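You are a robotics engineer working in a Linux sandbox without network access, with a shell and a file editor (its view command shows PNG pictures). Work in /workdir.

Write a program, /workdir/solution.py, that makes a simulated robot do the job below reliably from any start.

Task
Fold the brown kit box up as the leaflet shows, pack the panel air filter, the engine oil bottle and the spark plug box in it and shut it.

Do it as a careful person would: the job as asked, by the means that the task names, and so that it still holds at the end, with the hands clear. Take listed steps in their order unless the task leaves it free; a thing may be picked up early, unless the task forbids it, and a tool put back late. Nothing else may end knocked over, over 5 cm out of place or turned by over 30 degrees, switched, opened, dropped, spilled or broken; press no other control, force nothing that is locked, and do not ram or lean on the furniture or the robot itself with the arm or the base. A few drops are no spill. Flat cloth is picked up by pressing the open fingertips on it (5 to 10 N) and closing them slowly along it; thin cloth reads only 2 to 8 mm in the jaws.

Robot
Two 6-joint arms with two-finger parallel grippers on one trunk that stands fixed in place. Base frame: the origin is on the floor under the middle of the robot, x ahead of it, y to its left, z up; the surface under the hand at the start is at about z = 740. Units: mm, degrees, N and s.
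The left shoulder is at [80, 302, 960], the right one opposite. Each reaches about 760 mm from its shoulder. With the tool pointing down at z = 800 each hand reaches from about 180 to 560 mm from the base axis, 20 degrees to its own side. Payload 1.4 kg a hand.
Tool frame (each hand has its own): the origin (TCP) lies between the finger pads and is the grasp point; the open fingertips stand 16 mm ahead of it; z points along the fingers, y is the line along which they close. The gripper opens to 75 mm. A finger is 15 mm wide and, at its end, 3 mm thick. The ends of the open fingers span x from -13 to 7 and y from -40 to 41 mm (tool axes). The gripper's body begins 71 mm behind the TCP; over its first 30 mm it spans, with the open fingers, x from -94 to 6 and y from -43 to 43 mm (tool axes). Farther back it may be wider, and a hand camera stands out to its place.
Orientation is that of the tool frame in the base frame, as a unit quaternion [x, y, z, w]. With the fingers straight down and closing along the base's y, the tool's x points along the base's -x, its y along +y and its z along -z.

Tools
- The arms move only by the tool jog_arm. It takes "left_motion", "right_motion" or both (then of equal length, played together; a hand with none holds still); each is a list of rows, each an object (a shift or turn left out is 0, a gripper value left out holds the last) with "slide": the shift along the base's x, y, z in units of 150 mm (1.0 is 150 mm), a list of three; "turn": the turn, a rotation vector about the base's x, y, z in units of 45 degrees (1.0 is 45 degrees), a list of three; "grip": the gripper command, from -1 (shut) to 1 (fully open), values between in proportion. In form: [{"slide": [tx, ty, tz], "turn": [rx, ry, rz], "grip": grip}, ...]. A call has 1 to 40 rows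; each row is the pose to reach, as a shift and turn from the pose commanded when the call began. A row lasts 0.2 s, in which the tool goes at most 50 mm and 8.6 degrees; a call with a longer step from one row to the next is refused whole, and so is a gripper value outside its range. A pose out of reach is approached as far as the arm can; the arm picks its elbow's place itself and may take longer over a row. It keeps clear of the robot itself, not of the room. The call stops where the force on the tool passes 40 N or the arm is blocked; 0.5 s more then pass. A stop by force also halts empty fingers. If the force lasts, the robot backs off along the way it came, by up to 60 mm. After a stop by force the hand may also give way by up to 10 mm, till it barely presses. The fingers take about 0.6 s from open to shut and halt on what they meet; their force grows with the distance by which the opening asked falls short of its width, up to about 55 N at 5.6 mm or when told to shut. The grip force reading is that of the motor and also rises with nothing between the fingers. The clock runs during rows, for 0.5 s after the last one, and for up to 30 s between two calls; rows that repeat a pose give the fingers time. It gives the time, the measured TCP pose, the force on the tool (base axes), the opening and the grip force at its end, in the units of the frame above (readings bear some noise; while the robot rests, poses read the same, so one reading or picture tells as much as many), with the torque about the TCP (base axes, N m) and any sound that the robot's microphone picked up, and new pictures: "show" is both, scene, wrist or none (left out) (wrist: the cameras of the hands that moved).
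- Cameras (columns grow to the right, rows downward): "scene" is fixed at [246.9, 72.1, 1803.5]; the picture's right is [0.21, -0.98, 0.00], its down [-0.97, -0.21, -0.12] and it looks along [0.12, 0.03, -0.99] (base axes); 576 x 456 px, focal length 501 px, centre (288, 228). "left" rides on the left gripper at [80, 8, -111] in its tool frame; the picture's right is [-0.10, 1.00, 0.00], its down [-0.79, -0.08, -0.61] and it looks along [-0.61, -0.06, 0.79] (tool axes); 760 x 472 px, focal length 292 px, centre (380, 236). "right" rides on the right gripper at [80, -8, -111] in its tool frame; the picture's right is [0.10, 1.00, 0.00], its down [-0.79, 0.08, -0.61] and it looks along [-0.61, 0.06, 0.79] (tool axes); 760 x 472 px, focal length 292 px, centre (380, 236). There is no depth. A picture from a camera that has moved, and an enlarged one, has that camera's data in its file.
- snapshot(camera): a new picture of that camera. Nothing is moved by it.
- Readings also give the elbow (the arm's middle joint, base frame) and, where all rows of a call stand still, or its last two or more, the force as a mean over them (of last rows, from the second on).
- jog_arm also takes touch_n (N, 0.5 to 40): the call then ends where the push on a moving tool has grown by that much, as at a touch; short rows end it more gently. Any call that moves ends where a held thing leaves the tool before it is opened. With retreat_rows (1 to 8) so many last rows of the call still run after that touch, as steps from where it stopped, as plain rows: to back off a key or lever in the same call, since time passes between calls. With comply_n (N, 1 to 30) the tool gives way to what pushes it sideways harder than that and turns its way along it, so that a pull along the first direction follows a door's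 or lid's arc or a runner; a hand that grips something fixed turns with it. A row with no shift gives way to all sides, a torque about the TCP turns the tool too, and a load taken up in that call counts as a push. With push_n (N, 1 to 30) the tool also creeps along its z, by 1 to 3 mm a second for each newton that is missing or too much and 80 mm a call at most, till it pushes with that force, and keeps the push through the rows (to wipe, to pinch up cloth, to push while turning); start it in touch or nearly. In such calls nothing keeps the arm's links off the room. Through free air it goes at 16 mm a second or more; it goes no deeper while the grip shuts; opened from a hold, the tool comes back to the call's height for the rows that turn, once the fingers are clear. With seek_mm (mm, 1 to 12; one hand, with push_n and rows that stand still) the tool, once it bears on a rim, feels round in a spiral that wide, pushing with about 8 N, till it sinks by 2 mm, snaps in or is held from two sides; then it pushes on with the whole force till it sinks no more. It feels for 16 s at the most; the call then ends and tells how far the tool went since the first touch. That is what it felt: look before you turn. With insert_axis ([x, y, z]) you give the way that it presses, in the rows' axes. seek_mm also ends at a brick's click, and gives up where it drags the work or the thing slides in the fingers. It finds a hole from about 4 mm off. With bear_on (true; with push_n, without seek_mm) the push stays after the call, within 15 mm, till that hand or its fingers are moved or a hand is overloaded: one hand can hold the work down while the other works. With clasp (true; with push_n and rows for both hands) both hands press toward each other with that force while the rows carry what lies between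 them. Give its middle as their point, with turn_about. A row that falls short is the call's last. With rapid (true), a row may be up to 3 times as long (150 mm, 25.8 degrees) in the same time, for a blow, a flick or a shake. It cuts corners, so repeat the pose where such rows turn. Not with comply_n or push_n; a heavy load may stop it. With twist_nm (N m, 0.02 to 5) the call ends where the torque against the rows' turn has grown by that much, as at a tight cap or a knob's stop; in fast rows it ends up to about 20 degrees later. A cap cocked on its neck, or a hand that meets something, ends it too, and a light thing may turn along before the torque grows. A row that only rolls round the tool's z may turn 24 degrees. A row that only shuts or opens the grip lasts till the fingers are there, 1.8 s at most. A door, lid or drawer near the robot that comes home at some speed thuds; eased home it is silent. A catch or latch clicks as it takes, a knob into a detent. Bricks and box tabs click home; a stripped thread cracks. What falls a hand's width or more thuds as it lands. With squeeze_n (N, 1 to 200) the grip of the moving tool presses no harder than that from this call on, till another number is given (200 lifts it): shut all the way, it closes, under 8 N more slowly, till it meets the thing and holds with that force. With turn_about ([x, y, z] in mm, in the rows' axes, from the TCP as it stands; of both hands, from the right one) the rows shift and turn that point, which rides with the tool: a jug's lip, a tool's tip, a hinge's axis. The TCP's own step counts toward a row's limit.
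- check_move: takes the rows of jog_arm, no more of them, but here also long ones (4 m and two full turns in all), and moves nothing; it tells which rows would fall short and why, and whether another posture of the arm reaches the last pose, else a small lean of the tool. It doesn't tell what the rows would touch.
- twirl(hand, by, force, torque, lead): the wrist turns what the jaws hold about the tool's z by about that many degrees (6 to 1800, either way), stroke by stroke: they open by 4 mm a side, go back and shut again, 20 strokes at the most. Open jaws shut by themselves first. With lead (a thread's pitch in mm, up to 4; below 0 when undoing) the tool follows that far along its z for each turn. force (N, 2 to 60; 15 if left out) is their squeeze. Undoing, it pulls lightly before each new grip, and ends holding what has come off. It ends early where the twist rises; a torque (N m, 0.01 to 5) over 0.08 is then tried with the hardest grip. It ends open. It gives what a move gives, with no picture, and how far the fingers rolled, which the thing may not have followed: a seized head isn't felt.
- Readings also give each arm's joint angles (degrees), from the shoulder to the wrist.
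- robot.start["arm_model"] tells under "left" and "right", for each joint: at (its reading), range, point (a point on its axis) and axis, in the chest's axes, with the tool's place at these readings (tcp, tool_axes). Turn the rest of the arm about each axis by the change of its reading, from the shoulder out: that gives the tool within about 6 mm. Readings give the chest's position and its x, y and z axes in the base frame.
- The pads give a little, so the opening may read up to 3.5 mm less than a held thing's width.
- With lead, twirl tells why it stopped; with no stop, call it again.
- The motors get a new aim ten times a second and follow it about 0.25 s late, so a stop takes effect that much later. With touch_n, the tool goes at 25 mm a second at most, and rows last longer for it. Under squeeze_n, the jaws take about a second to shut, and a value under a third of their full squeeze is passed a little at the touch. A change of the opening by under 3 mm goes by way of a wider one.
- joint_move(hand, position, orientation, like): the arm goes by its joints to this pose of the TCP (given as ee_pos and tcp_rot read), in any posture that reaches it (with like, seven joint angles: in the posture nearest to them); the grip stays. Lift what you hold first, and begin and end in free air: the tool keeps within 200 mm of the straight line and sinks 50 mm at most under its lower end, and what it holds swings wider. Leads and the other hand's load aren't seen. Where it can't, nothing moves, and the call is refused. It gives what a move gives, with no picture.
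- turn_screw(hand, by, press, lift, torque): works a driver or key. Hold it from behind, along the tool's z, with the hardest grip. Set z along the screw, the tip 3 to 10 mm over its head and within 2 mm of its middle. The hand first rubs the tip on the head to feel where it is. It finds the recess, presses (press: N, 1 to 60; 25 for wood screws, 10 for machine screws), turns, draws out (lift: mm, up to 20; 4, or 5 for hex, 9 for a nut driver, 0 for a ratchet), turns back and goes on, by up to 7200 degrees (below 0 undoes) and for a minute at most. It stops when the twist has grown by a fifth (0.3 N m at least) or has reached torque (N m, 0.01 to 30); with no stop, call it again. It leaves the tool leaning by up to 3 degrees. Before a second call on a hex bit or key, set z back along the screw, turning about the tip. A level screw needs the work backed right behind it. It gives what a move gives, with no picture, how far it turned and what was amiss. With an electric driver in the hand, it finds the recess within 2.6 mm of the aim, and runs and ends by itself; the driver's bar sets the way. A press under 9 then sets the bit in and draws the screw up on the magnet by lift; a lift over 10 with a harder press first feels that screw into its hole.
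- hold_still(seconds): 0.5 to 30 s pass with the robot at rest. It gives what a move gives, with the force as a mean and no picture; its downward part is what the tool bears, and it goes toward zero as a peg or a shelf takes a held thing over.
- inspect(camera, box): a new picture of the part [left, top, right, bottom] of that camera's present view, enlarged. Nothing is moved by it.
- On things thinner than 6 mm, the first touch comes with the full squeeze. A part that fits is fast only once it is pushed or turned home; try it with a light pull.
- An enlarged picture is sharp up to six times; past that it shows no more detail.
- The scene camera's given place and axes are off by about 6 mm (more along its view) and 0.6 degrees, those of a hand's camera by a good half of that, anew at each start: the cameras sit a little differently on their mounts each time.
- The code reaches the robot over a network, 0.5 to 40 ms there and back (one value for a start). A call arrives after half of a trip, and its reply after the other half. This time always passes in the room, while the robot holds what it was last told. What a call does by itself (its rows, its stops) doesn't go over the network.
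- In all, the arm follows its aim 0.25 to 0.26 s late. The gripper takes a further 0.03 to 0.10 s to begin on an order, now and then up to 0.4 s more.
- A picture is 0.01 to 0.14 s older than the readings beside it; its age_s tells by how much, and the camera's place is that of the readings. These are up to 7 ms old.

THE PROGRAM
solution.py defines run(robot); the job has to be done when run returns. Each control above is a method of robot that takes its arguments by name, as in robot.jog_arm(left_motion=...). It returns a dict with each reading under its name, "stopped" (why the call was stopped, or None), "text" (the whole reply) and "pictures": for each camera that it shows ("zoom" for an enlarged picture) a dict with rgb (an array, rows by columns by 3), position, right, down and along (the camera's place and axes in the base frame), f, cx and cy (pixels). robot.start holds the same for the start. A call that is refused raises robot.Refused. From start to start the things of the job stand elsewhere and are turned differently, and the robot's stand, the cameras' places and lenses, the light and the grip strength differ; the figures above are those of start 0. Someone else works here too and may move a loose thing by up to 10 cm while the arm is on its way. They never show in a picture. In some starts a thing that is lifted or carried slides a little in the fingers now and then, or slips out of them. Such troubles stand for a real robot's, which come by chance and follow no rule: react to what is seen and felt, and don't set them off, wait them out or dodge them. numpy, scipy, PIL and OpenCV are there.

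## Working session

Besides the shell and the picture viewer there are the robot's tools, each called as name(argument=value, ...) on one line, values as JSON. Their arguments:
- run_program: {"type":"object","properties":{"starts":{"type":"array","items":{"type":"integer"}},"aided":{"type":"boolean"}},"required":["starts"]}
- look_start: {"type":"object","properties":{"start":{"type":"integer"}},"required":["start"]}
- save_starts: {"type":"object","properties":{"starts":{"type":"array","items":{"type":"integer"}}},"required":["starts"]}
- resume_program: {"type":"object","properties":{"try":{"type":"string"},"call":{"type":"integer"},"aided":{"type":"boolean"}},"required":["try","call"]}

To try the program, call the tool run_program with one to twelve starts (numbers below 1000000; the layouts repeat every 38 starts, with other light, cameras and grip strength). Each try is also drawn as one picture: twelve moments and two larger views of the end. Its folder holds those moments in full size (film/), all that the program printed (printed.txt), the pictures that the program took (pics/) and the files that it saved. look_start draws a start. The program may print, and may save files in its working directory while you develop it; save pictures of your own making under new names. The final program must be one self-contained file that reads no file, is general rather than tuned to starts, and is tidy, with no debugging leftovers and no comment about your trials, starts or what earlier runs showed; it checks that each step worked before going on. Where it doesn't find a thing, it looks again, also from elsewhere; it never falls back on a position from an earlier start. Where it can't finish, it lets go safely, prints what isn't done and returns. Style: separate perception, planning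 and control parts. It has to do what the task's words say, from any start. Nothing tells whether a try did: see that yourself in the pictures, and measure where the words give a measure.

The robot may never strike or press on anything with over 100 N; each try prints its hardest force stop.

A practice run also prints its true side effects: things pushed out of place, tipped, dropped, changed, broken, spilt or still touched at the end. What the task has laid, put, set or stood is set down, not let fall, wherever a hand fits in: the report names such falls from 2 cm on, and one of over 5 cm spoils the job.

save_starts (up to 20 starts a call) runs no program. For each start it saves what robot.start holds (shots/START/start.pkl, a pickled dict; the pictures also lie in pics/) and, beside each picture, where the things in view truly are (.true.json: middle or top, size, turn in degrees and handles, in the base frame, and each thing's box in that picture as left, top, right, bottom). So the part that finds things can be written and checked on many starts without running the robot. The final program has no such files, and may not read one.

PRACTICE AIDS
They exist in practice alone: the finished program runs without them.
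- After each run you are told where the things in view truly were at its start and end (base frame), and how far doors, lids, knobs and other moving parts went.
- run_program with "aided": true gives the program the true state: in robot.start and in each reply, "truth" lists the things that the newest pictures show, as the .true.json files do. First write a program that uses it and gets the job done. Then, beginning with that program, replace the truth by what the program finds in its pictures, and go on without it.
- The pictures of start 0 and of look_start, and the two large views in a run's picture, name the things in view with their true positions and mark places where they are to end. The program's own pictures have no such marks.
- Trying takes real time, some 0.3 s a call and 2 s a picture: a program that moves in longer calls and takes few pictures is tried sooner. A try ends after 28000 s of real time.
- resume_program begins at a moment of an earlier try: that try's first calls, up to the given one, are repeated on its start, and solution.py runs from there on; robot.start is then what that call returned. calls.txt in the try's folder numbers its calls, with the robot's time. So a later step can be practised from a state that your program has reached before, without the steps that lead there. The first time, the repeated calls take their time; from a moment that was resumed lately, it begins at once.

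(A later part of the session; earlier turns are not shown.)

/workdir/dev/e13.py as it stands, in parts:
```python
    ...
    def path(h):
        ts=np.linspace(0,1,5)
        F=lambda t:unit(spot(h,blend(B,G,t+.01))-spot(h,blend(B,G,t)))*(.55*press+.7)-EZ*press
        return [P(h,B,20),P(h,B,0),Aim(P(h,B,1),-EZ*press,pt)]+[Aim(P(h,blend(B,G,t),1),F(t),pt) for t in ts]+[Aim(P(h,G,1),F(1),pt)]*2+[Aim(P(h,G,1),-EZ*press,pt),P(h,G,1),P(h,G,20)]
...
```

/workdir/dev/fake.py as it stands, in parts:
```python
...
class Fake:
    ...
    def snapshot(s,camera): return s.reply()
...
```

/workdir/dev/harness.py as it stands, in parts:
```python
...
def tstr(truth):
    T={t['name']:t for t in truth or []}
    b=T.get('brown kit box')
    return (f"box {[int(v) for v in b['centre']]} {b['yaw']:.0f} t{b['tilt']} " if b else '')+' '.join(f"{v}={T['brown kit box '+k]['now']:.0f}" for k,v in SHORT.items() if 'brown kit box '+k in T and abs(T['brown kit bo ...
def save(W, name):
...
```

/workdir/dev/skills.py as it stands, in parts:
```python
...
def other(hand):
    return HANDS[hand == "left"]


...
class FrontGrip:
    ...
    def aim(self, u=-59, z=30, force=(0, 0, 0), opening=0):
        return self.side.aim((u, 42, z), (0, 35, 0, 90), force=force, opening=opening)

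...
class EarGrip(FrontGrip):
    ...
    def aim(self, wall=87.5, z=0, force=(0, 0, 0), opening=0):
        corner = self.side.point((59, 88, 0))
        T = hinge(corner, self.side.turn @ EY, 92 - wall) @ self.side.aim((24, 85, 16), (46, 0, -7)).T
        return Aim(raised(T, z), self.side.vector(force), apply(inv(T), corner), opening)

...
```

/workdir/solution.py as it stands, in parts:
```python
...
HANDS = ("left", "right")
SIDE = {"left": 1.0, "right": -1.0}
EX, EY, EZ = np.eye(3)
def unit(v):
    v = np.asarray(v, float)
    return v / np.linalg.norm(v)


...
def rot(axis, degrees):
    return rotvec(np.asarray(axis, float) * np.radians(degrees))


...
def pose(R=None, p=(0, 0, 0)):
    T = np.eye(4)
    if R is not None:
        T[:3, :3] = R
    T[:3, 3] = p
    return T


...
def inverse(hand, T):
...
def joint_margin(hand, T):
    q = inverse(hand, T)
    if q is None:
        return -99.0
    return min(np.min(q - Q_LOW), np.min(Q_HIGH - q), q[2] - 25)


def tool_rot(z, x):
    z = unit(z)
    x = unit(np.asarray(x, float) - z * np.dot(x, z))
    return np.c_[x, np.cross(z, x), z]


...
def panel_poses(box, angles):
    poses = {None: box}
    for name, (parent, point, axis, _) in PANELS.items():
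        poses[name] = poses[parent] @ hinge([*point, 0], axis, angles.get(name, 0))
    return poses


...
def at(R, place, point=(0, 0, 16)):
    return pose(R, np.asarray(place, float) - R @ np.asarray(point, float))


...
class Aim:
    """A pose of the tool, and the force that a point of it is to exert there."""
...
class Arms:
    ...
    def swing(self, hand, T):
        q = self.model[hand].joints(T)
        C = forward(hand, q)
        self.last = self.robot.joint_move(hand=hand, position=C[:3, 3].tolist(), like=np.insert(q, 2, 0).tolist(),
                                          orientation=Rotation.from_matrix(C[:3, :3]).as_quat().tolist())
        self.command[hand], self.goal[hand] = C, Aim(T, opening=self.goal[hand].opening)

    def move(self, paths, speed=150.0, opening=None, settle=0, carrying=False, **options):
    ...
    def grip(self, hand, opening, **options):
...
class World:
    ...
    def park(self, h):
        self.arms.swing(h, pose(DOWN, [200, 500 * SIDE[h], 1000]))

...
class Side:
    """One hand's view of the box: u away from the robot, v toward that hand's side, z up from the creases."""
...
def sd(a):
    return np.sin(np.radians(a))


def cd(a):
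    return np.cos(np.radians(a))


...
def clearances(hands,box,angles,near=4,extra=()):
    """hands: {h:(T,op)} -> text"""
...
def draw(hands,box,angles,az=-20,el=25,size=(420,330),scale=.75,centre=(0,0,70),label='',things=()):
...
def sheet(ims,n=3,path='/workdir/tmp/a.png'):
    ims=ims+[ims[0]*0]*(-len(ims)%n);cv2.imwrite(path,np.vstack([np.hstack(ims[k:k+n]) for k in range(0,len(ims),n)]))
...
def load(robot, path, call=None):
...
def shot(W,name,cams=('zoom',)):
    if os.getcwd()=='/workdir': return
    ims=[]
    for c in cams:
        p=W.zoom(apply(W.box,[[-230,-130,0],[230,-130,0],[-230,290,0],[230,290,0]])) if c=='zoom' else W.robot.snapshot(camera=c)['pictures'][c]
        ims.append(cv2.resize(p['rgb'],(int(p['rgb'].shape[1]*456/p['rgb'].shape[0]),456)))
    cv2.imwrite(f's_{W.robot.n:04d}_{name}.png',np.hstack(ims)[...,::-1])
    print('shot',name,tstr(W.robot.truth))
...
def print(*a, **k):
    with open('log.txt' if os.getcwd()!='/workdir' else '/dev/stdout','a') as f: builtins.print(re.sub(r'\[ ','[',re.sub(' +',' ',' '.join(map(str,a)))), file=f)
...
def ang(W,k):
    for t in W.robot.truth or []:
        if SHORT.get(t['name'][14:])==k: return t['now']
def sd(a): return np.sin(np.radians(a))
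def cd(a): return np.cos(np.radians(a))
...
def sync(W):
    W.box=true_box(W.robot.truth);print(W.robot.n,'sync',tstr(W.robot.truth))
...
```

```bash
cd /workdir && ./lg
```

```text
runs/062_start26
207 tilted l e[-1 1 -1] F[-1 1 1] o9.0 r e[0 0 0] F[1 0 -1] o0.0 box [415, 6, 751] -89 t5 F=84 B=86 lid=-4 LFe=90 Lo=90 Lt=88 Li=93 Rt=1 Ri=1
209 down l e[-1 1 -1] F[-1 0 -10] o9.0 r e[0 1 -1] F[-2 -1 2] o0.0 box [415, 6, 742] -89 t0 F=84 B=86 LFe=90 RBe=97 Lo=90 Lt=88 Li=93 Ro=8 Rt=4 Ri=4
210 210 l e[-2 2 -2] F[2 0 -7] o9.0 r e[1 -3 2] F[3 -1 -4] o48.1 box [415, 6, 741] -89 t0 F=85 Rw=-1 LFe=90 RFe=105 RBe=104 Lo=90 Lt=88 Li=93 Ro=91 Rt=69 Ri=46
211 240 l e[0 2 -1] F[0 1 -10] o9.0 r e[4 -2 3] F[-1 1 -3] o29.2 box [415, 7, 741] -89 t0 F=85 B=86 LFe=90 RFe=92 RBe=92 Lo=90 Lt=88 Li=93 Ro=90 Rt=95 Ri=53
212 260 l e[0 2 -2] F[-1 1 -8] o9.0 r e[5 -4 3] F[-1 1 -4] o17.2 box [415, 7, 741] -89 t0 F=85 Rw=-1 LFe=90 RFe=92 RBe=92 Lo=90 Lt=88 Li=93 Ro=90 Rt=84 Ri=81
 ( stopped in row 1 (right hand): the held thing left the tool; the commanded pose is now the measured one )
213 270 l e[1 0 0] F[0 0 -4] o9.0 r e[0 0 0] F[1 1 -1] o13.0 box [415, 7, 741] -89 t0 F=85 Rw=-1 LFe=90 RFe=90 RBe=90 Lo=90 Lt=88 Li=93 Ro=90 Rt=68 Ri=106
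214 shut tabX 82.23 z 0.59 (89.8 69.6 106.0) l e[0 0 0] F[1 -1 -3] o9.0 r e[0 0 0] F[-1 1 -1] o11.1 box [415, 7, 741] -89 t0 F=85 Rw=-1 LFe=90 RFe=90 RBe=90 Lo=90 Lt=88 Li=93 Ro=90 Rt=70 Ri=106
215 dragged tabX 86.90 z -0.39 (89.7 76.6 103.7) l e[0 0 0] F[0 1 -2] o9.0 r e[9 -4 8] F[4 1 -13] o9.0 box [416, 8, 742] -89 t0 F=85 B=86 LFe=90 RFe=90 RBe=90 Lo=90 Lt=88 Li=93 Ro=90 Rt=77 Ri=104
 NOTE 219 heard click, click
219 pressed l e[0 0 0] F[1 0 -3] o9.0 r e[0 0 0] F[-3 1 1] o0.0 box [416, 8, 741] -89 t0 F=85 Rw=-1 LFe=90 RFe=90 RBe=90 Lo=90 Lt=88 Li=93 Ro=90 Rt=81 Ri=98
shot c box [416, 5, 741] -89 t0 
last call 225
real 70
```

View /workdir/tmp/a.png

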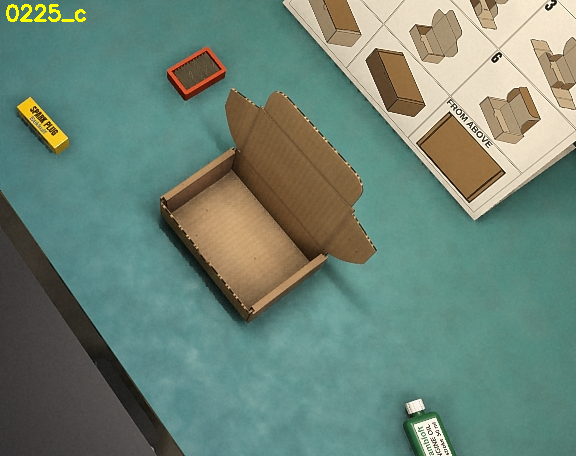

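```bash
cd /workdir && cat > tmp/g2.py <<'E'
import sys;sys.path.insert(0,'/workdir')
from solution import *
BASE=dict(F=85,B=86,LFe=90,RFe=90,LBe=90,RBe=90,Lo=90,Lt=88,Li=92,Ro=90,Rt=88,Ri=92)
def angs(al,w=0,t=0): return dict(BASE,lid=94-al,Lw=w,Rw=w,tuck=t)
def wing(B,h,al,w,g,a=78,d=30):
    s=-SIDE[h]
    return panel_poses(B,angs(al,w))[h[0].upper()+'w']@at(tool_rot([-s*sd(g),-cd(g),0],[-s*cd(g),sd(g),0]),[s*(82+d),117+a,0])
def tuck(B,h,al,t,g,flip,X=20,r=22):
    s=-SIDE[h]
    return panel_poses(B,angs(al,0,t))['tuck']@at(tool_rot([-s*sd(g),-cd(g),0],flip*np.array([-s*cd(g),sd(g),0])),[s*X,231.5+r,0])
if __name__=='__main__':
  for x in (395,425,455):
    B=pose(rot(EZ,-90),[x,0,741.4])
    for g in (15,25,35,45):
        print(x,'wing',g,[round(joint_margin('left',wing(B,'left',al,w,g))) for al,w in ((98,0),(90,0),(80,0),(70,0),(80,30),(80,60),(80,96),(65,96),(50,96),(40,96))],inverse('left',wing(B,'left',80,0,g)))
    for g in (15,30,45,60):
      for flip in (1,-1):
        print(x,'tuck',g,flip,[round(joint_margin('left',tuck(B,'left',al,t,g,flip))) for al,t in ((98,0),(90,0),(80,0),(70,0),(80,30),(80,60),(80,100),(90,100),(98,100))])
E
python3 tmp/g2.py
```

```text
395 wing 15 [15, 14, 12, 12, -23, -62, -15, -12, -14, -19] [15.4 21.8 104.1 40.5 78.2 105.5]
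395 wing 25 [18, 17, 16, 16, -21, -61, -14, -14, -20, -30] [11.2 22.5 107.6 35.1 67.4 102. ]
395 wing 35 [20, 20, 19, 19, -20, -60, -15, -18, -31, -47] [7.4 24.8 110. 30.3 56.6 98.8]
395 wing 45 [23, 22, 22, 22, -22, -59, -18, -27, -48, -57] [4.4 28.5 111.1 26.2 45.9 96. ]
395 tuck 15 1 [-3, 2, -1, -3, 1, 13, -49, -30, -12]
395 tuck 15 -1 [-99, 1, 27, 44, 65, 39, -41, -22, -4]
395 tuck 30 1 [6, 4, 3, 2, 6, 17, -44, -27, -12]
395 tuck 30 -1 [-99, 23, 42, 59, 53, 29, -42, -25, -9]
395 tuck 45 1 [6, 5, 4, 4, 9, 19, -36, -20, -7]
395 tuck 45 -1 [22, 39, 53, 60, 45, 24, -42, -26, -12]
395 tuck 60 1 [2, 1, 1, 2, 9, 20, -24, -11, 0]
395 tuck 60 -1 [30, 33, 38, 43, 40, 19, -37, -23, -10]
425 wing 15 [10, 15, 14, 13, -21, -60, -18, -17, -19, -25] [14.3 27.8 95.3 43.6 77.9 104.4]
425 wing 25 [16, 18, 17, 17, -20, -58, -18, -19, -25, -35] [10.4 28.4 98.8 38.3 67.2 101.1]
425 wing 35 [21, 20, 20, 20, -19, -58, -19, -23, -35, -49] [6.9 30.5 101. 33.9 56.5 98.1]
425 wing 45 [23, 23, 22, 22, -21, -57, -23, -31, -50, -59] [4. 34. 102.1 30.1 45.8 95.5]
425 tuck 15 1 [-99, 3, 1, 0, 3, 14, -43, -25, -8]
425 tuck 15 -1 [-99, -99, 22, 42, 62, 43, -36, -18, 0]
425 tuck 30 1 [7, 6, 5, 4, 8, 18, -38, -21, -6]
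425 tuck 30 -1 [-99, 15, 38, 57, 57, 34, -37, -20, -5]
425 tuck 45 1 [7, 6, 6, 6, 10, 20, -30, -15, -2]
425 tuck 45 -1 [7, 33, 52, 58, 51, 28, -36, -21, -7]
425 tuck 60 1 [3, 3, 3, 4, 10, 20, -19, -5, 5]
425 tuck 60 -1 [30, 33, 37, 41, 47, 22, -31, -17, -5]
455 wing 15 [-2, 15, 15, 14, -20, -57, -21, -20, -23, -29] [13.3 34. 85.5 47.3 77.7 103.4]
455 wing 25 [7, 18, 18, 17, -18, -56, -21, -23, -29, -38] [9.6 34.5 89. 42.3 67. 100.3]
455 wing 35 [14, 21, 20, 20, -18, -56, -23, -27, -39, -50] [6.4 36.4 91.3 38. 56.3 97.6]
455 wing 45 [19, 23, 23, 23, -20, -55, -27, -35, -51, -60] [3.7 39.7 92.2 34.5 45.8 95.2]
455 tuck 15 1 [-99, -3, 3, 2, 5, 16, -37, -19, -3]
455 tuck 15 -1 [-99, -99, 15, 39, 60, 45, -31, -13, 3]
455 tuck 30 1 [-99, 7, 6, 5, 9, 19, -32, -16, -1]
455 tuck 30 -1 [-99, -99, 34, 54, 55, 38, -32, -16, -1]
455 tuck 45 1 [8, 8, 7, 7, 11, 20, -24, -9, 3]
455 tuck 45 -1 [-99, 24, 48, 57, 52, 31, -30, -16, -2]
455 tuck 60 1 [5, 4, 5, 5, 11, 21, -13, 0, 10]
455 tuck 60 -1 [16, 32, 36, 40, 46, 26, -25, -12, 0]
```

```bash
cd /workdir && cat > tmp/g2.py <<'E'
import sys;sys.path.insert(0,'/workdir')
from solution import *
BASE=dict(F=85,B=86,LFe=90,RFe=90,LBe=90,RBe=90,Lo=90,Lt=88,Li=92,Ro=90,Rt=88,Ri=92)
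def angs(al,w=0,t=0): return dict(BASE,lid=94-al,Lw=w,Rw=w,tuck=t)
def wing(B,h,al,w,g,a=70,d=37):
    s=-SIDE[h]
    return panel_poses(B,angs(al,w))[h[0].upper()+'w']@at(tool_rot([-s*sd(g),-cd(g),0],[s*cd(g),-sd(g),0]),[s*(82+d),117+a,0])
def tuck(B,h,al,t,g,flip=-1,X=20,r=22):
    s=-SIDE[h]
    return panel_poses(B,angs(al,0,t))['tuck']@at(tool_rot([-s*sd(g),-cd(g),0],flip*np.array([-s*cd(g),sd(g),0])),[s*X,231.5+r,0])
if __name__=='__main__':
  ims=[]
  for x in (395,425,455,485):
    B=pose(rot(EZ,-90),[x,0,741.4])
    for g in (40,45,50):
        print(x,'wing',g,[round(joint_margin('left',wing(B,'left',al,w,g))) for al,w in ((115,0),(98,0),(90,0),(80,0),(90,30),(90,60),(90,96),(70,96),(60,96),(55,96),(50,96))])
    for al,w in ((98,0),(90,50),(90,96),(70,96),(57,94)):
        H={h:(wing(B,h,al,w,45),3) for h in HANDS}
        print('  ',al,w,re.sub(r'.:[LR]w\(.*?\)','',clearances(H,B,angs(al,w,48))))
        if x==455 and al!=70: ims.append(draw(H,B,angs(al,w,48),az=-50,el=25,label=f'{al} {w}',centre=(0,-30,110)))
    print('tuck',[[round(joint_margin('left',tuck(B,'left',al,t,g,X=45))) for al,t in ((98,0),(90,0),(80,0),(95,50),(100,100),(110,100),(120,100))] for g in (30,45,60)])
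  sheet(ims,2)
E
python3 tmp/g2.py
```

```text
395 wing 40 [-99, 26, 41, 47, 60, 52, 61, 38, 29, 26, 13]
395 wing 45 [-15, 29, 43, 45, 55, 46, 57, 35, 27, 15, -4]
395 wing 50 [-6, 31, 39, 41, 50, 40, 53, 31, 18, -2, -21]
 98 0 
 90 50 
 90 96 l:tuck(f-2=-1 f-3=-1) r:tuck(f+2=-1 f+3=-1) ARMS j5-j5=5
 70 96 l:tuck(f-2=-1 f-3=-1) r:tuck(f+2=-1 f+3=-1) ARMS j5-j5=5
 57 94 l:tuck(f-2=-1 f-3=-1) r:tuck(f+2=-1 f+3=-1) 
tuck [[1, 23, 42, 50, -8, 14, 34], [21, 37, 52, 44, -11, 9, 28], [29, 32, 36, 41, -9, 8, 24]]
425 wing 40 [-99, 20, 36, 45, 62, 58, 62, 42, 33, 30, 13]
425 wing 45 [-99, 23, 38, 44, 58, 52, 58, 39, 31, 15, -2]
425 wing 50 [-99, 25, 39, 41, 55, 46, 55, 36, 17, 0, -17]
 98 0 
 90 50 
 90 96 l:tuck(f-2=-1 f-3=-1) r:tuck(f+2=-1 f+3=-1) ARMS j5-j5=2
 70 96 l:tuck(f-2=-1 f-3=-1) r:tuck(f+2=-1 f+3=-1) ARMS j5-j5=10
 57 94 l:tuck(f-2=-1 f-3=-1) r:tuck(f+2=-1 f+3=-1) 
tuck [[-99, 16, 39, 52, -4, 17, 37], [11, 32, 51, 48, -6, 13, 32], [29, 31, 35, 44, -4, 13, 29]]
455 wing 40 [-99, 10, 30, 44, 61, 66, 63, 47, 38, 30, 14]
455 wing 45 [-99, 14, 33, 43, 58, 59, 60, 44, 32, 16, 1]
455 wing 50 [-99, 17, 35, 40, 54, 53, 57, 40, 18, 3, -13]
 98 0 
 90 50 
 90 96 l:tuck(f-2=-1 f-3=-1) r:tuck(f+2=-1 f+3=-1) ARMS j5-j5=4
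 70 96 l:tuck(f-2=-1 f-3=-1) r:tuck(f+2=-1 f+3=-1) ARMS j5-j5=17
 57 94 l:tuck(f-2=-1 f-3=-1) r:tuck(f+2=-1 f+3=-1) 
tuck [[-99, -99, 34, 50, 0, 20, 38], [-99, 24, 47, 47, -1, 17, 35], [17, 31, 34, 43, 1, 17, 33]]
485 wing 40 [-99, -99, 22, 43, 61, 74, 65, 52, 43, 31, 17]
485 wing 45 [-99, -99, 25, 42, 57, 67, 61, 49, 33, 18, 4]
485 wing 50 [-99, -99, 27, 40, 53, 60, 58, 46, 20, 6, -9]
 98 0 l:JOINT -99 None r:JOINT -99 None 
 90 50 
 90 96 l:tuck(f-2=-1 f-3=-1) r:tuck(f+2=-1 f+3=-1) ARMS j5-j5=9
 70 96 l:tuck(f-2=-1 f-3=-1) r:tuck(f+2=-1 f+3=-1) ARMS j5-j5=23
 57 94 l:tuck(f-2=-1 f-3=-1) r:tuck(f+2=-1 f+3=-1) 
tuck [[-99, -99, 28, 49, 5, 24, 38], [-99, -1, 42, 46, 4, 21, 36], [-99, 28, 34, 41, 6, 22, 36]]
```

View /workdir/tmp/a.png

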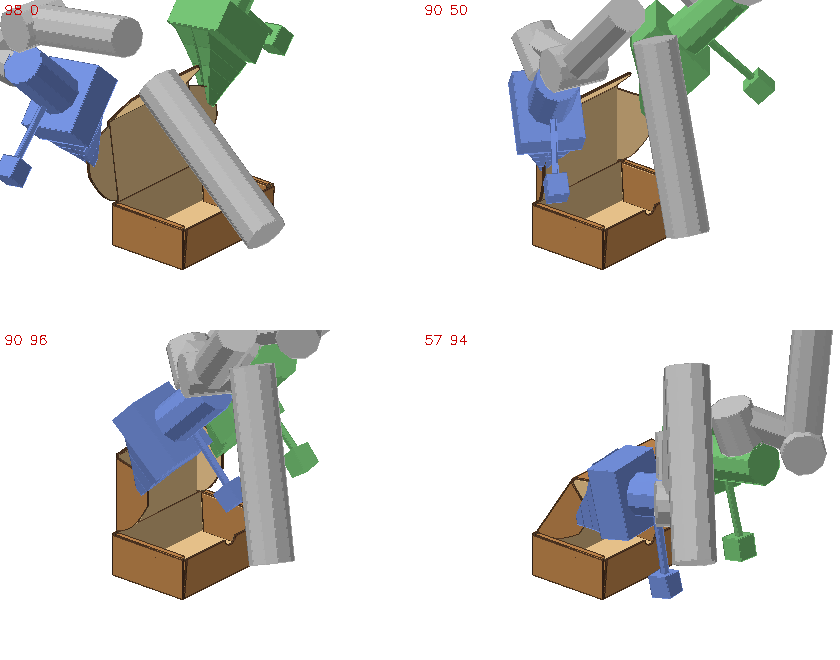

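```bash
cd /workdir && cat >> dev/skills.py <<'E'


def lid_poses(box, gape, wing=0, tuck=0):
    return panel_poses(box, dict(B=87, lid=93 - gape, Lw=wing, Rw=wing, tuck=tuck))


def wing_aim(box, hand, gape, wing, back=0, opening=None):
    s, slant = -SIDE[hand], 48
    grasp = at(tool_rot([-s * sd(slant), -cd(slant), 0], [s * cd(slant), -sd(slant), 0]), [s * 119, 189, 0], (0, 0, 16 + back))
    return Aim(lid_poses(box, gape, wing)[hand[0].upper() + "w"] @ grasp, opening=opening)


def tuck_aim(box, hand, gape, tuck, back=0, opening=None):
    s, slant = -SIDE[hand], 50
    grasp = at(tool_rot([-s * sd(slant), -cd(slant), 0], [s * cd(slant), -sd(slant), 0]), [s * 25, 252, 0], (0, 0, 16 + back))
    return Aim(lid_poses(box, gape, 0, tuck)["tuck"] @ grasp, opening=opening)


def lid_press(side, gape, height=0, force=0, along=50, v=10):
    normal = np.array([sd(gape), 0, cd(gape)])
    place = np.array([62 - along * cd(gape), v, 58 + along * sd(gape)]) + (1.4 + height) * normal
    return side.aim(place, (5, 48), (6, 2, 16), -force * unit(normal + EZ), 0)


def ramp_aim(side, gape, tuck, push=0, back=0):
    tip = np.array([62 - 114.5 * cd(gape) - 53 * cd(tuck - gape), -10, 58 + 114.5 * sd(gape) - 53 * sd(tuck - gape)])
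    slope = np.interp(tuck, (45, 70, 100), (32, 22, 3))
    normal, down = np.array([cd(slope), 0, -sd(slope)]), np.array([-sd(slope), 0, -cd(slope)])
    reach = min(40, (tip[2] - 72) / cd(slope))
    return side.aim(tip + reach * down - (back + 1.4) * normal, (48 - slope, 0), (-6, 0, 16), push * normal, 0)


def crease_tuck(W, hand):
    A, helper = W.arms, other(hand)
    A.swing(helper, wing_aim(W.box, helper, 97, 0, 55).T)
    A.swing(hand, tuck_aim(W.box, hand, 97, 0, 70).T)
    A.move({hand: [tuck_aim(W.box, hand, 97, 0, b, 70) for b in (70, 70, 70, 0)], helper: [wing_aim(W.box, helper, 97, 0, b, 70) for b in (55, 55, 55, 0)]})
    A.move({hand: tuck_aim(W.box, hand, 97, 0, 0, 0), helper: wing_aim(W.box, helper, 97, 0, 0, 0)}, settle=4)
    W.note("gripped")
    steps = ((100, 30), (104, 60), (108, 88), (108, 88), (103, 60), (98, 40))
    A.move({hand: [tuck_aim(W.box, hand, g, t) for g, t in steps], helper: [wing_aim(W.box, helper, g, 0) for g, t in steps]})
    W.note("creased")
    A.grip(hand, 40)
    A.move({hand: tuck_aim(W.box, hand, 98, 40, 90)})
    W.note("free")


def enter_wings(W, hand):
    A = W.arms
    A.move({hand: [wing_aim(W.box, hand, 98, 0, b, 60) for b in (70, 0)]})
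    A.grip(hand, 0)
    W.note("gripped")
    for steps in (((96, 20), (92, 40), (86, 60), (78, 80), (74, 93)), ((66, 93), (58, 92))):
        A.move({h: [wing_aim(W.box, h, g, w) for g, w in steps] for h in HANDS})
        W.note(steps[-1])


def shut_lid(W, hand):
    A, helper = W.arms, other(hand)
    side, top = Side(W.box, hand), Side(W.box, helper)
    A.grip(helper, 24)
    A.move({helper: [wing_aim(W.box, helper, 58, 92, 45), top.aim((-60, 150, 130), (70, 10)), top.aim((40, 130, 150), (15, 45), opening=0), lid_press(top, 58, 25), lid_press(top, 58, 0, 2)]})
    W.note("on lid")
    A.grip(hand, 24)
    A.move({hand: [wing_aim(W.box, hand, 58, 92, 45), side.aim((-70, 150, 120), (70, 0))]})
    W.note("free")
    A.move({helper: [lid_press(top, g, 0, 8) for g in (52, 45, 40, 35)]}, speed=50)
    W.note("lowered")
    A.move({hand: [side.aim((-130, 110, 100), (30, 0), opening=0), ramp_aim(side, 35, 40, 0, 20), ramp_aim(side, 35, 40)]})
    W.note("ramp")
    for steps in (((35, 50, 5), (35, 60, 6)), ((35, 75, 6), (34, 90, 5)), ((31, 100, 4.5),), ((27, 104, 4.5), (18, 104, 3))):
        A.move({hand: [ramp_aim(side, max(g, 27), t, f) for g, t, f in steps], helper: [lid_press(top, g, 0, 8) for g, t, f in steps]}, speed=60)
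        W.note(steps[-1])
    A.move({hand: [side.aim((-100, 0, 85), (45, 0)), side.aim((-90, 20, 150), (35, 10))]})
    W.note("in")
    A.move({helper: [lid_press(top, g, 0, 14) for g in (12, 6, 0)]}, speed=50)
    W.note("shut")
    A.move({helper: lid_press(top, 0, 40)})
    W.note("off")
E
cat > tmp/g3.py <<'E'
import sys;sys.path.insert(0,'/workdir');sys.path.insert(0,'/workdir/tmp')
from solution import *
from g2 import angs
ims=[]
for x in (415,):
    B=pose(rot(EZ,-90),[x,0,741.4]);l,r=Side(B,'left'),Side(B,'right')
    def chk(tag,al,ar,ang,pic=0):
        H={s.hand:(a.T,a.opening or 3) for s,a in((l,al),(r,ar)) if a}
        print(x,tag,clearances(H,B,dict(ang,B=87,lid=ang['lid']-1)))
        if pic: ims.append(draw(H,B,ang,az=-70,el=20,label=tag,centre=(0,-30,110)))
    for g,t in ((97,0),(108,88)): chk('tuck',tuck_aim(B,'left',g,t),wing_aim(B,'right',g,0),angs(g,0,t),1)
    for g,w in ((78,80),(74,93),(58,92)): chk('wing',wing_aim(B,'left',g,w),wing_aim(B,'right',g,w),angs(g,w,40))
    chk('back',wing_aim(B,'left',58,92),wing_aim(B,'right',58,92,45,24),angs(58,90,40),1)
    for a in (r.aim((-60, 150, 130), (70, 10)), r.aim((40, 130, 150), (15, 45), opening=0),lid_press(r,58)): chk('round',wing_aim(B,'left',58,92),a,angs(58,90,40))
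    chk('appr',ramp_aim(l,35,40,0,20),lid_press(r,35),angs(35,90,40))
    for g,t in ((35,40),(35,75),(27,104)): chk('ramp',ramp_aim(l,g,t),lid_press(r,g),angs(g,90,t),1)
sheet(ims)
E
cat > dev/e19.py <<'E'
def main(robot):
    W=load(robot,'062_start26',call=224);A=W.arms;robot=W.robot
    robot.snapshot(camera='scene');sync(W)
    crease_tuck(W,'left')
    enter_wings(W,'left')
    shot(W,'a',('left','right'))
    shut_lid(W,'left')
    for h in HANDS: W.park(h)
    shot(W,'c')
E
./mk dev/e19.py; python3 tmp/g3.py
```

```text
! 230 right margin 5 plate 321 [  9.2  59.1  45.5  82.7  39.4 -77.2]
! 240 left margin 18 plate 21 [ 59.   24.9 156.2 -69.5 149.4  25. ]
! 242 left margin 13 plate 3 [ 49.4  -8.2 162.2 -25.2 132.1  34.5]
! 247 left margin 51 plate 15 [ 58.4  22.2 120.   11.  127.1  56.4]
dry ok 45 s
415 tuck l:tuck(f+0=-0 f+1=-0 f+2=-0 f+3=2 f-0=-0 f-1=-0 f-2=-0 f-3=2) r:Rw(f+0=-0 f+1=-0 f-0=-0 f-1=-0)
415 tuck l:tuck(f+0=0 f+1=0 f+2=0 f+3=2 f-0=0 f-1=0 f-2=0 f-3=2) r:JOINT 3 [8.7 61.1 42.6 84.5 40. -77. ] r:Rw(f+0=-0 f+1=-0 f-0=-0 f-1=-0)
415 wing l:tuck(f-2=2) l:Lw(f+0=-0 f+1=-0 f-0=-0 f-1=-0) r:tuck(f+2=2) r:Rw(f+0=-0 f+1=-0 f-0=-0 f-1=-0)
415 wing l:tuck(f-2=-1 f-3=-0) l:Lw(f+0=-0 f+1=0 f-0=-0 f-1=-0) r:tuck(f+2=-1 f+3=-0) r:Rw(f+0=-0 f+1=0 f-0=-0 f-1=-0) ARMS j5-j5=24
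415 wing l:tuck(f-2=-1 f-3=0) l:Lw(f+0=-0 f+1=-0 f-0=0 f-1=0) r:tuck(f+2=-1 f+3=0) r:Rw(f+0=-0 f+1=-0 f-0=-0 f-1=-0)
415 back l:tuck(f-2=-1 f-3=0) l:Lw(f+0=-1 f+1=-1 f-0=1 f-1=1)
415 round l:tuck(f-2=-1 f-3=0) l:Lw(f+0=-1 f+1=-1 f-0=1 f-1=1) r:JOINT 7 [43.6 -4.8 168.5 -48.7 127.2 26.4]
415 round l:tuck(f-2=-1 f-3=0) l:Lw(f+0=-1 f+1=-1 f-0=1 f-1=1)
415 round l:tuck(f-2=-1 f-3=0) l:Lw(f+0=-1 f+1=-1 f-0=1 f-1=1) r:lid(f+0=1 f-0=-1 f-1=2)
415 appr r:lid(f+0=2 f-0=-1 f-1=4)
415 ramp l:tuck(f+1=1 f-1=1) r:lid(f+0=2 f-0=-1 f-1=4)
415 ramp l:tuck(f+0=0 f+1=2 f-0=0 f-1=2) r:lid(f+0=2 f-0=-1 f-1=4)
415 ramp l:tuck(f+0=2 f-0=2) r:lid(f+0=2 f-0=-1)
```

View /workdir/tmp/a.png

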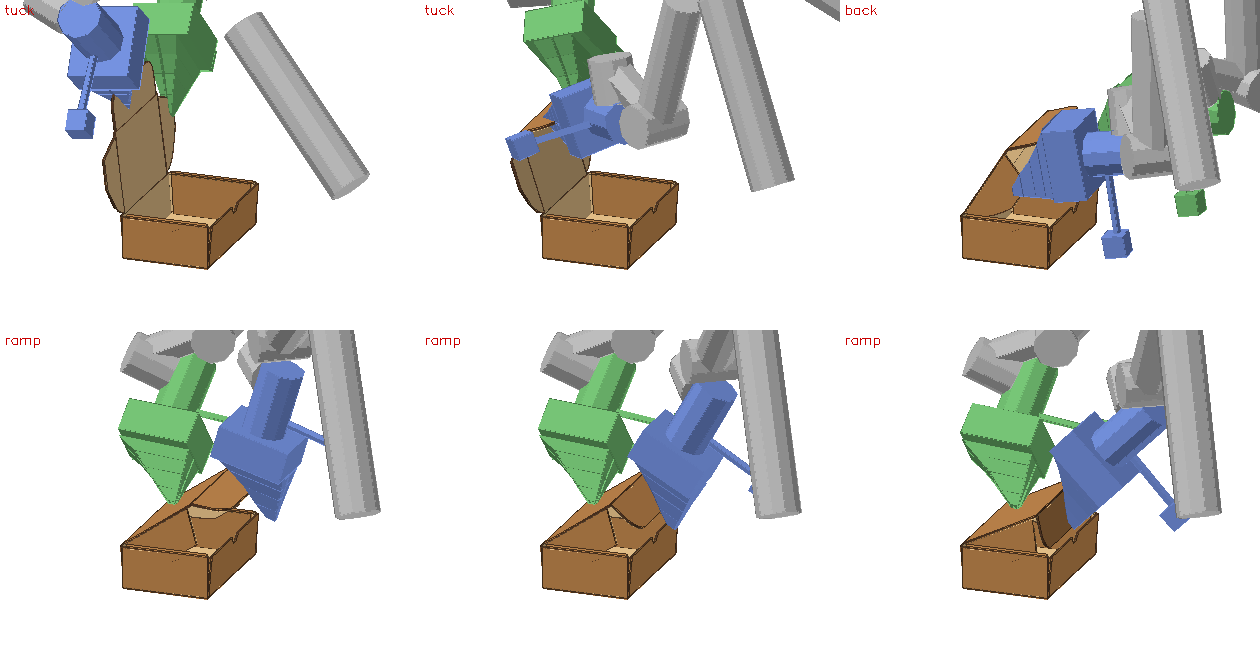

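```bash
cd /workdir && python3 - <<'E'
s=open('dev/skills.py').read()
s=s.replace("((100, 30), (104, 60), (108, 88), (108, 88), (103, 60), (98, 40))","((99, 30), (101, 60), (102, 84), (102, 84), (100, 60), (98, 40))")
s=s.replace("58, 92, 45), top.aim((-60, 150, 130), (70, 10))","58, 92, 28), top.aim((-35, 135, 110), (72, 0))")
s=s.replace("58, 92, 45), side.aim((-70, 150, 120), (70, 0))","58, 92, 28), side.aim((-35, 135, 110), (72, 0))")
s=s.replace("side.aim((-130, 110, 100), (30, 0), opening=0)","side.aim((-60, 150, 120), (25, 0), opening=0), side.aim((-115, 110, 105), (16, 0))")
open('dev/skills.py','w').write(s)
E
./mk dev/e19.py
```

```text
! 247 left margin 51 plate 15 [ 58.4  22.2 120.   11.  127.1  56.4]
dry ok 45 s
```

resume_program(try="062_start26", call=224, aided=true)

```text
start 26: the program ran to its end; ended at 390 s after 26 calls; force stops 0; side effects: kit box right dust is still touched; kit box lid is still touched; picture: runs/063_start26/film.png
truly, at the start (base frame, mm): brown kit box middle [351.0, -29.0, 741.0], turned -103.0 degrees; panel air filter middle [518.0, 199.0, 750.0], turned 10.0 degrees; brown kit box inside top [355.0, -29.0, 743.0], turned -103.0 degrees; engine oil bottle middle [455.0, -308.0, 752.0], turned 67.0 degrees; spark plug box middle [294.0, 295.0, 752.0], turned -84.0 degrees; brown kit box right outer wall middle [324.0, -148.0, 741.0], turned to -0.0 degrees (shut 90.0, open 0.0); brown kit box right wall top middle [317.0, -180.0, 741.0], turned to 0.0 degrees (shut 90.0, open 0.0); brown kit box right front ear middle [241.0, -123.0, 741.0], turned to -0.0 degrees (shut 90.0, open 0.0); brown kit box right inner wall middle [310.0, -211.0, 741.0], turned to 0.0 degrees (shut 90.0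, open 0.0); brown kit box right back ear middle [410.0, -161.0, 741.0], turned to 0.0 degrees (shut 90.0, open 0.0); brown kit box front wall middle [265.0, -10.0, 741.0], turned to 0.0 degrees (shut 90.0, open 0.0); brown kit box back wall middle [437.0, -48.0, 741.0], turned to -0.0 degrees (shut 90.0, open 0.0); brown kit box left front ear middle [292.0, 104.0, 741.0], turned to -0.0 degrees (shut 90.0, open 0.0); brown kit box right lid wing middle [500.0, -168.0, 741.0], turned to 0.0 degrees (shut 90.0, open 0.0); brown kit box lid middle [521.0, -67.0, 741.0], turned to -0.0 degrees (shut 90.0, open 0.0); brown kit box left outer wall middle [378.0, 91.0, 741.0], turned to -0.0 degrees (shut 90.0, open 0.0)
truly, at the end (base frame, mm): brown kit box middle [363.0, -3.0, 742.0], turned -93.0 degrees; panel air filter middle [519.0, 238.0, 750.0], turned -2.0 degrees; brown kit box inside top [367.0, -3.0, 743.0], turned -93.0 degrees; engine oil bottle middle [447.0, -327.0, 752.0], turned 72.0 degrees; spark plug box middle [294.0, 295.0, 752.0], turned -84.0 degrees; brown kit box back wall middle [423.0, -6.0, 771.0], turned to 86.5 degrees (shut 90.0, open 0.0); brown kit box lid middle [421.0, -6.0, 857.0], turned to 7.6 degrees (shut 90.0, open 0.0); brown kit box front wall middle [301.0, 1.0, 770.0], turned to 85.4 degrees (shut 90.0, open 0.0); brown kit box right lid wing middle [400.0, -101.0, 857.0], turned to 47.8 degrees (shut 90.0, open 0.0); brown kit box right wall top middle [358.0, -93.0, 800.0], turned to 81.4 degrees (shut 90.0, open 0.0); brown kit box left wall top middle [367.0, 88.0, 800.0], turned to 86.4 degrees (shut 90.0, open 0.0); brown kit box right inner wall middle [358.0, -89.0, 772.0], turned to 97.9 degrees (shut 90.0,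 open 0.0); brown kit box right outer wall middle [358.0, -96.0, 771.0], turned to 89.5 degrees (shut 90.0, open 0.0); brown kit box left inner wall middle [367.0, 84.0, 771.0], turned to 92.9 degrees (shut 90.0, open 0.0); brown kit box left outer wall middle [368.0, 91.0, 771.0], turned to 89.5 degrees (shut 90.0, open 0.0); brown kit box left back ear middle [402.0, 86.0, 771.0], turned to 89.5 degrees (shut 90.0, open 0.0)
truly, parts that move: brown kit box right outer wall turns from 90 (shut) to 0 (open) degrees: -0 at the start, -0 to 90.9 on the way, 89.5 at the end; brown kit box right wall top turns from 90 (shut) to 0 (open) degrees: 0 at the start, 0 to 94.7 on the way, 81.4 at the end; brown kit box right front ear turns from 90 (shut) to 0 (open) degrees: -0 at the start, -0 to 105.1 on the way, 89.5 at the end; brown kit box right inner wall turns from 90 (shut) to 0 (open) degrees: 0 at the start, 0 to 106.1 on the way, 97.9 at the end; brown kit box right back ear turns from 90 (shut) to 0 (open) degrees: 0 at the start, 0 to 103.7 on the way, 89.5 at the end; brown kit box front wall turns from 90 (shut) to 0 (open) degrees: 0 at the start, 0 to 85.4 on the way, 85.4 at the end; brown kit box back wall turns from 90 (shut) to 0 (open) degrees: -0 at the start, -0 to 86.5 on the way, 86.5 at the end; brown kit box left front ear turns from 90 (shut) to 0 (open) degrees: -0 at the start, -0 to 89.9 on the way, 89.5 at the end
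```

```bash
cd /workdir && ./lg | sed -E 's/ [LR](Fe|Be|o|t|i)=[0-9]+//g'
```

```text
runs/063_start26
225 sync box [416, 5, 741] -89 t0 
229 gripped l e[0 -1 -1] F[0 0 -1] o2.1 r e[0 -2 1] F[3 0 0] o2.1 box [414, 4, 743] -89 t1 B=86 lid=-2
230 creased l e[-1 0 -1] F[2 -1 0] o2.1 r e[1 -1 1] F[-4 0 0] o2.1 box [412, 6, 743] -89 t1 B=86 lid=-3 tuck=40
232 free l e[-1 0 -1] F[-3 1 -1] o40.1 r e[1 0 1] F[-4 -1 0] o2.1 box [412, 6, 743] -89 t1 B=86 lid=-3 tuck=39
234 gripped l e[-1 -1 0] F[-1 0 0] o2.1 r e[0 -1 1] F[-3 0 0] o2.1 box [412, 5, 743] -88 t1 lid=-3 tuck=39
235 (74, 93) l e[1 0 1] F[1 -2 0] o2.1 r e[0 -1 1] F[1 -2 -2] o2.1 box [414, 7, 742] -88 t0 lid=20 tuck=39 Lw=93 Rw=93
236 (58, 92) l e[-1 -1 0] F[0 0 -4] o2.1 r e[0 -2 2] F[-1 1 -2] o2.1 box [414, 6, 741] -88 t0 Lw=91 Rw=92
shot a box [414, 6, 742] -88 t0 F=85 lid=36 tuck=39 Lw=91 Rw=92
240 on lid l e[0 1 0] F[0 -2 -3] o2.1 r e[3 0 -2] F[-5 1 -1] o0.0 box [414, 7, 742] -88 t0 B=86 lid=36 tuck=39 Lw=91 Rw=85
242 free l e[0 1 0] F[0 0 2] o23.9 r e[0 1 -3] F[-3 1 0] o0.0 box [391, -4, 741] -91 t0 B=86 lid=9 tuck=38 Lw=51 Rw=48
243 lowered l e[0 1 0] F[0 1 2] o23.9 r e[-7 9 -17] F[-3 0 1] o0.0 box [367, -3, 741] -93 t0 B=86 lid=8 tuck=38 Lw=51 Rw=48
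244 ramp l e[0 1 -1] F[2 -4 0] o0.0 r e[-8 9 -18] F[-2 1 1] o0.0 box [367, -3, 741] -93 t0 F=85 B=86 lid=7 tuck=38 Lw=51 Rw=48
245 (35, 60, 6) l e[18 -1 3] F[-1 2 0] o0.0 r e[-8 9 -18] F[-2 1 1] o0.0 box [367, -3, 741] -93 t0 F=85 B=86 lid=7 tuck=38 Lw=51 Rw=48
246 (34, 90, 5) l e[14 -1 8] F[-2 4 2] o0.0 r e[-8 10 -18] F[-2 0 0] o0.0 box [366, -3, 741] -93 t0 F=85 B=86 lid=7 tuck=38 Rw=48
247 (31, 100, 4.5) l e[11 0 8] F[-1 3 1] o0.0 r e[-7 10 -17] F[-3 0 0] o0.0 box [365, -3, 741] -93 t0 F=85 B=86 lid=7 Lw=51 Rw=48
248 (18, 104, 3) l e[9 -1 5] F[0 1 0] o0.0 r e[-5 10 -19] F[3 -1 -3] o0.0 box [363, -3, 741] -93 t0 F=85 B=86 lid=8 tuck=38 Lw=51 Rw=48
 NOTE 249 left hand out of reach, approached as far as the arm can row 2 (row 2: the arm would meet the robot's body; short by 20.0 mm and 1.0 degrees)
run:1119 main:1163 shut_lid:963 move:366 RuntimeError('out of reach')
last call 249
real 95
```

View /workdir/tmp/a.png

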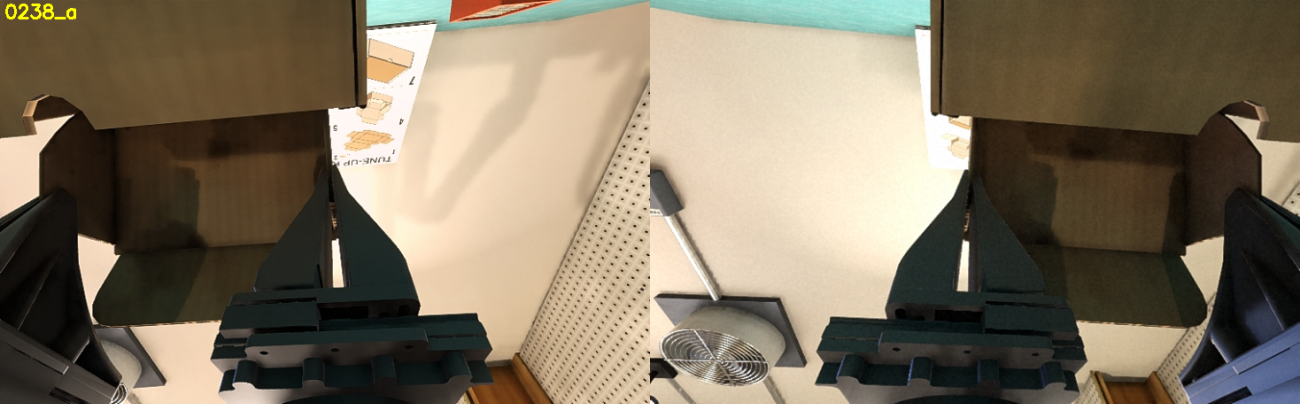

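```bash
cd /workdir && python3 - <<'E'
s=open('dev/skills.py').read()
s=s[:s.index('def shut_lid')]+'''def tuck_press(side, gape, height=0, force=0, tuck=41):
    place = np.array([62 - 114.5 * cd(gape) - 16 * cd(tuck - gape), 20, 59.5 + height + 114.5 * sd(gape) - 16 * sd(tuck - gape)])
    return side.aim(place, (10, 20), (3, 0, 16), (0, 0, -force), 0)


def shut_lid(W, hand):
    A, helper = W.arms, other(hand)
    side, top = Side(W.box, hand), Side(W.box, helper)
    A.grip(hand, 24)
    A.move({hand: [wing_aim(W.box, hand, 58, 92, 28), side.aim((-35, 135, 110), (72, 0)), side.aim((-20, 130, 195), (15, 20), opening=0), tuck_press(side, 58, 25), tuck_press(side, 58, 0, 1)]})
    W.note("on tuck")
    A.grip(helper, 24)
    A.move({helper: [wing_aim(W.box, helper, 58, 92, 28), top.aim((-35, 135, 110), (72, 0))]})
    W.note("free")
    A.move({hand: [tuck_press(side, g, 0, 3) for g in (50, 40, 31)]}, speed=80)
    W.note("lowered")
    A.move({helper: [top.aim((30, 130, 125), (15, 45), opening=0), lid_press(top, 31, 25), lid_press(top, 31), lid_press(top, 31, 0, 3)]})
    W.note("on lid")
    A.move({hand: [tuck_press(side, 31, 20), side.aim((-115, 0, 140), (12, 0)), ramp_aim(side, 31, 40, 0, 8), ramp_aim(side, 31, 42)]})
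    W.note("ramp")
    for steps in (((31, 50, 5), (31, 60, 6)), ((31, 75, 6), (31, 90, 5)), ((30, 100, 4.5),), ((27, 104, 4.5), (18, 104, 3))):
        A.move({hand: [ramp_aim(side, max(g, 27), t, f) for g, t, f in steps], helper: [lid_press(top, g, 0, 3 if g > 29 else 8) for g, t, f in steps]}, speed=60)
        W.note(steps[-1])
    A.move({hand: [side.aim((-85, 0, 80), (35, 0)), side.aim((-70, 60, 150), (20, 10))]})
    W.note("in")
    A.move({helper: [lid_press(top, g, 0, 14) for g in (12, 6, 0)]}, speed=50)
    W.note("shut")
    A.move({helper: lid_press(top, 0, 40)})
    W.note("off")
'''
open('dev/skills.py','w').write(s)
s=open('dev/harness.py').read()
s=s.replace("if 'brown kit box '+k in T and abs(","if 'brown kit box '+k in T and not re.fullmatch(HIDE,v) and abs(")+"HIDE=''\n"
open('dev/harness.py','w').write(s)
E
cat > dev/e19.py <<'E'
HIDE='[LR](Fe|Be|o|t|i)'
def main(robot):
    W=load(robot,'063_start26',call=236);A=W.arms;robot=W.robot
    robot.snapshot(camera='scene')
    shut_lid(W,'right')
    for h in HANDS: W.park(h)
    shot(W,'c')
E
./mk dev/e19.py
```

```text
dry ok 27 s
```

resume_program(try="063_start26", call=236, aided=true)

```text
start 26: the program ran to its end; ended at 399 s after 19 calls; force stops 0; side effects: none; picture: runs/064_start26/film.png
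truly, at the start (base frame, mm): brown kit box middle [351.0, -29.0, 741.0], turned -103.0 degrees; panel air filter middle [518.0, 199.0, 750.0], turned 10.0 degrees; brown kit box inside top [355.0, -29.0, 743.0], turned -103.0 degrees; engine oil bottle middle [455.0, -308.0, 752.0], turned 67.0 degrees; spark plug box middle [294.0, 295.0, 752.0], turned -84.0 degrees; brown kit box right outer wall middle [324.0, -148.0, 741.0], turned to -0.0 degrees (shut 90.0, open 0.0); brown kit box right wall top middle [317.0, -180.0, 741.0], turned to 0.0 degrees (shut 90.0, open 0.0); brown kit box right front ear middle [241.0, -123.0, 741.0], turned to -0.0 degrees (shut 90.0, open 0.0); brown kit box right inner wall middle [310.0, -211.0, 741.0], turned to 0.0 degrees (shut 90.0, open 0.0); brown kit box right back ear middle [410.0, -161.0, 741.0], turned to 0.0 degrees (shut 90.0, open 0.0); brown kit box front wall middle [265.0, -10.0, 741.0], turned to 0.0 degrees (shut 90.0, open 0.0); brown kit box back wall middle [437.0, -48.0, 741.0], turned to -0.0 degrees (shut 90.0, open 0.0); brown kit box left front ear middle [292.0, 104.0, 741.0], turned to -0.0 degrees (shut 90.0, open 0.0); brown kit box right lid wing middle [500.0, -168.0, 741.0], turned to 0.0 degrees (shut 90.0, open 0.0); brown kit box lid middle [521.0, -67.0, 741.0], turned to -0.0 degrees (shut 90.0, open 0.0); brown kit box left outer wall middle [378.0, 91.0, 741.0], turned to -0.0 degrees (shut 90.0, open 0.0)
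truly, at the end (base frame, mm): brown kit box middle [364.0, 1.0, 741.0], turned -73.0 degrees; panel air filter middle [519.0, 238.0, 750.0], turned -2.0 degrees; brown kit box inside top [368.0, 2.0, 743.0], turned -73.0 degrees; engine oil bottle middle [447.0, -327.0, 752.0], turned 72.0 degrees; spark plug box middle [294.0, 295.0, 752.0], turned -84.0 degrees
truly, parts that move: brown kit box right outer wall turns from 90 (shut) to 0 (open) degrees: -0 at the start, -0 to 89.5 on the way, 89.5 at the end; brown kit box right wall top turns from 90 (shut) to 0 (open) degrees: 0 at the start, 0 to 81.4 on the way, 81.4 at the end; brown kit box right front ear turns from 90 (shut) to 0 (open) degrees: -0 at the start, -0 to 89.5 on the way, 89.5 at the end; brown kit box right inner wall turns from 90 (shut) to 0 (open) degrees: 0 at the start, 0 to 97.8 on the way, 97.8 at the end; brown kit box right back ear turns from 90 (shut) to 0 (open) degrees: 0 at the start, 0 to 89.5 on the way, 89.5 at the end; brown kit box front wall turns from 90 (shut) to 0 (open) degrees: 0 at the start, 0 to 85.4 on the way, 85.4 at the end; brown kit box back wall turns from 90 (shut) to 0 (open) degrees: -0 at the start, -0 to 86.5 on the way, 86.5 at the end; brown kit box left front ear turns from 90 (shut) to 0 (open) degrees: -0 at the start, -0 to 89.5 on the way, 89.5 at the end
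```

```bash
cd /workdir && ./lg
```

```text
runs/064_start26
239 on tuck l e[-1 1 0] F[0 -1 -2] o2.1 r e[-2 0 -1] F[3 -2 -2] o0.0 box [416, 7, 741] -87 t0 F=85 lid=36 tuck=48 Lw=90 Rw=84
241 free l e[0 0 -1] F[-1 1 3] o23.9 r e[0 0 -1] F[1 -2 -3] o0.0 box [416, 7, 741] -87 t0 F=85 lid=35 tuck=49 Lw=82 Rw=84
242 lowered l e[0 0 -1] F[-1 1 2] o23.9 r e[1 -1 0] F[0 1 -2] o0.0 box [418, 7, 742] -87 t0 F=85 lid=36 tuck=93 Lw=82 Rw=85
243 on lid l e[8 2 -4] F[-2 -1 -2] o0.0 r e[-8 6 -3] F[2 -1 -3] o0.0 box [393, -1, 741] -71 t0 F=85 B=86 lid=26 tuck=104 Lw=51 Rw=72
244 ramp l e[-1 4 -8] F[0 0 0] o0.0 r e[-1 0 0] F[2 -2 -1] o0.0 box [375, 4, 742] -73 t0 F=85 B=86 lid=9 tuck=54 Lw=51 Rw=48
245 (31, 60, 6) l e[-1 4 -8] F[0 0 -1] o0.0 r e[18 -2 4] F[-2 4 1] o0.0 box [374, 3, 741] -73 t0 F=85 B=86 lid=7 tuck=52 Lw=51 Rw=48
246 (31, 90, 5) l e[-1 4 -8] F[-1 -1 -1] o0.0 r e[14 0 7] F[-1 2 1] o0.0 box [373, 3, 741] -73 t0 F=85 B=86 lid=6 tuck=52 Lw=51 Rw=48
247 (30, 100, 4.5) l e[-1 3 -8] F[2 0 -1] o0.0 r e[12 -1 8] F[-2 3 1] o0.0 box [373, 3, 741] -73 t0 F=85 B=86 lid=6 tuck=52 Lw=51
248 (18, 104, 3) l e[-5 11 -18] F[-1 0 0] o0.0 r e[10 -1 7] F[1 -3 0] o0.0 box [365, 1, 741] -73 t0 F=85 B=86 lid=6 tuck=51 Lw=51
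249 in l e[-6 11 -19] F[-2 0 0] o0.0 r e[-1 0 -1] F[0 0 2] o0.0 box [365, 1, 741] -73 t0 B=86 lid=6 tuck=51 Lw=51 Rw=48
250 shut l e[-3 23 -32] F[1 0 0] o0.0 r e[0 0 0] F[-1 1 1] o0.0 box [364, 1, 741] -73 t0 B=86 lid=6 tuck=51 Lw=51 Rw=48
251 off l e[1 1 -1] F[0 0 2] o0.0 r e[0 0 0] F[0 0 1] o0.0 box [364, 1, 741] -73 t0 B=86 lid=6 tuck=51 Lw=51 Rw=48
shot c box [364, 1, 741] -73 t0 
last call 254
real 63
```

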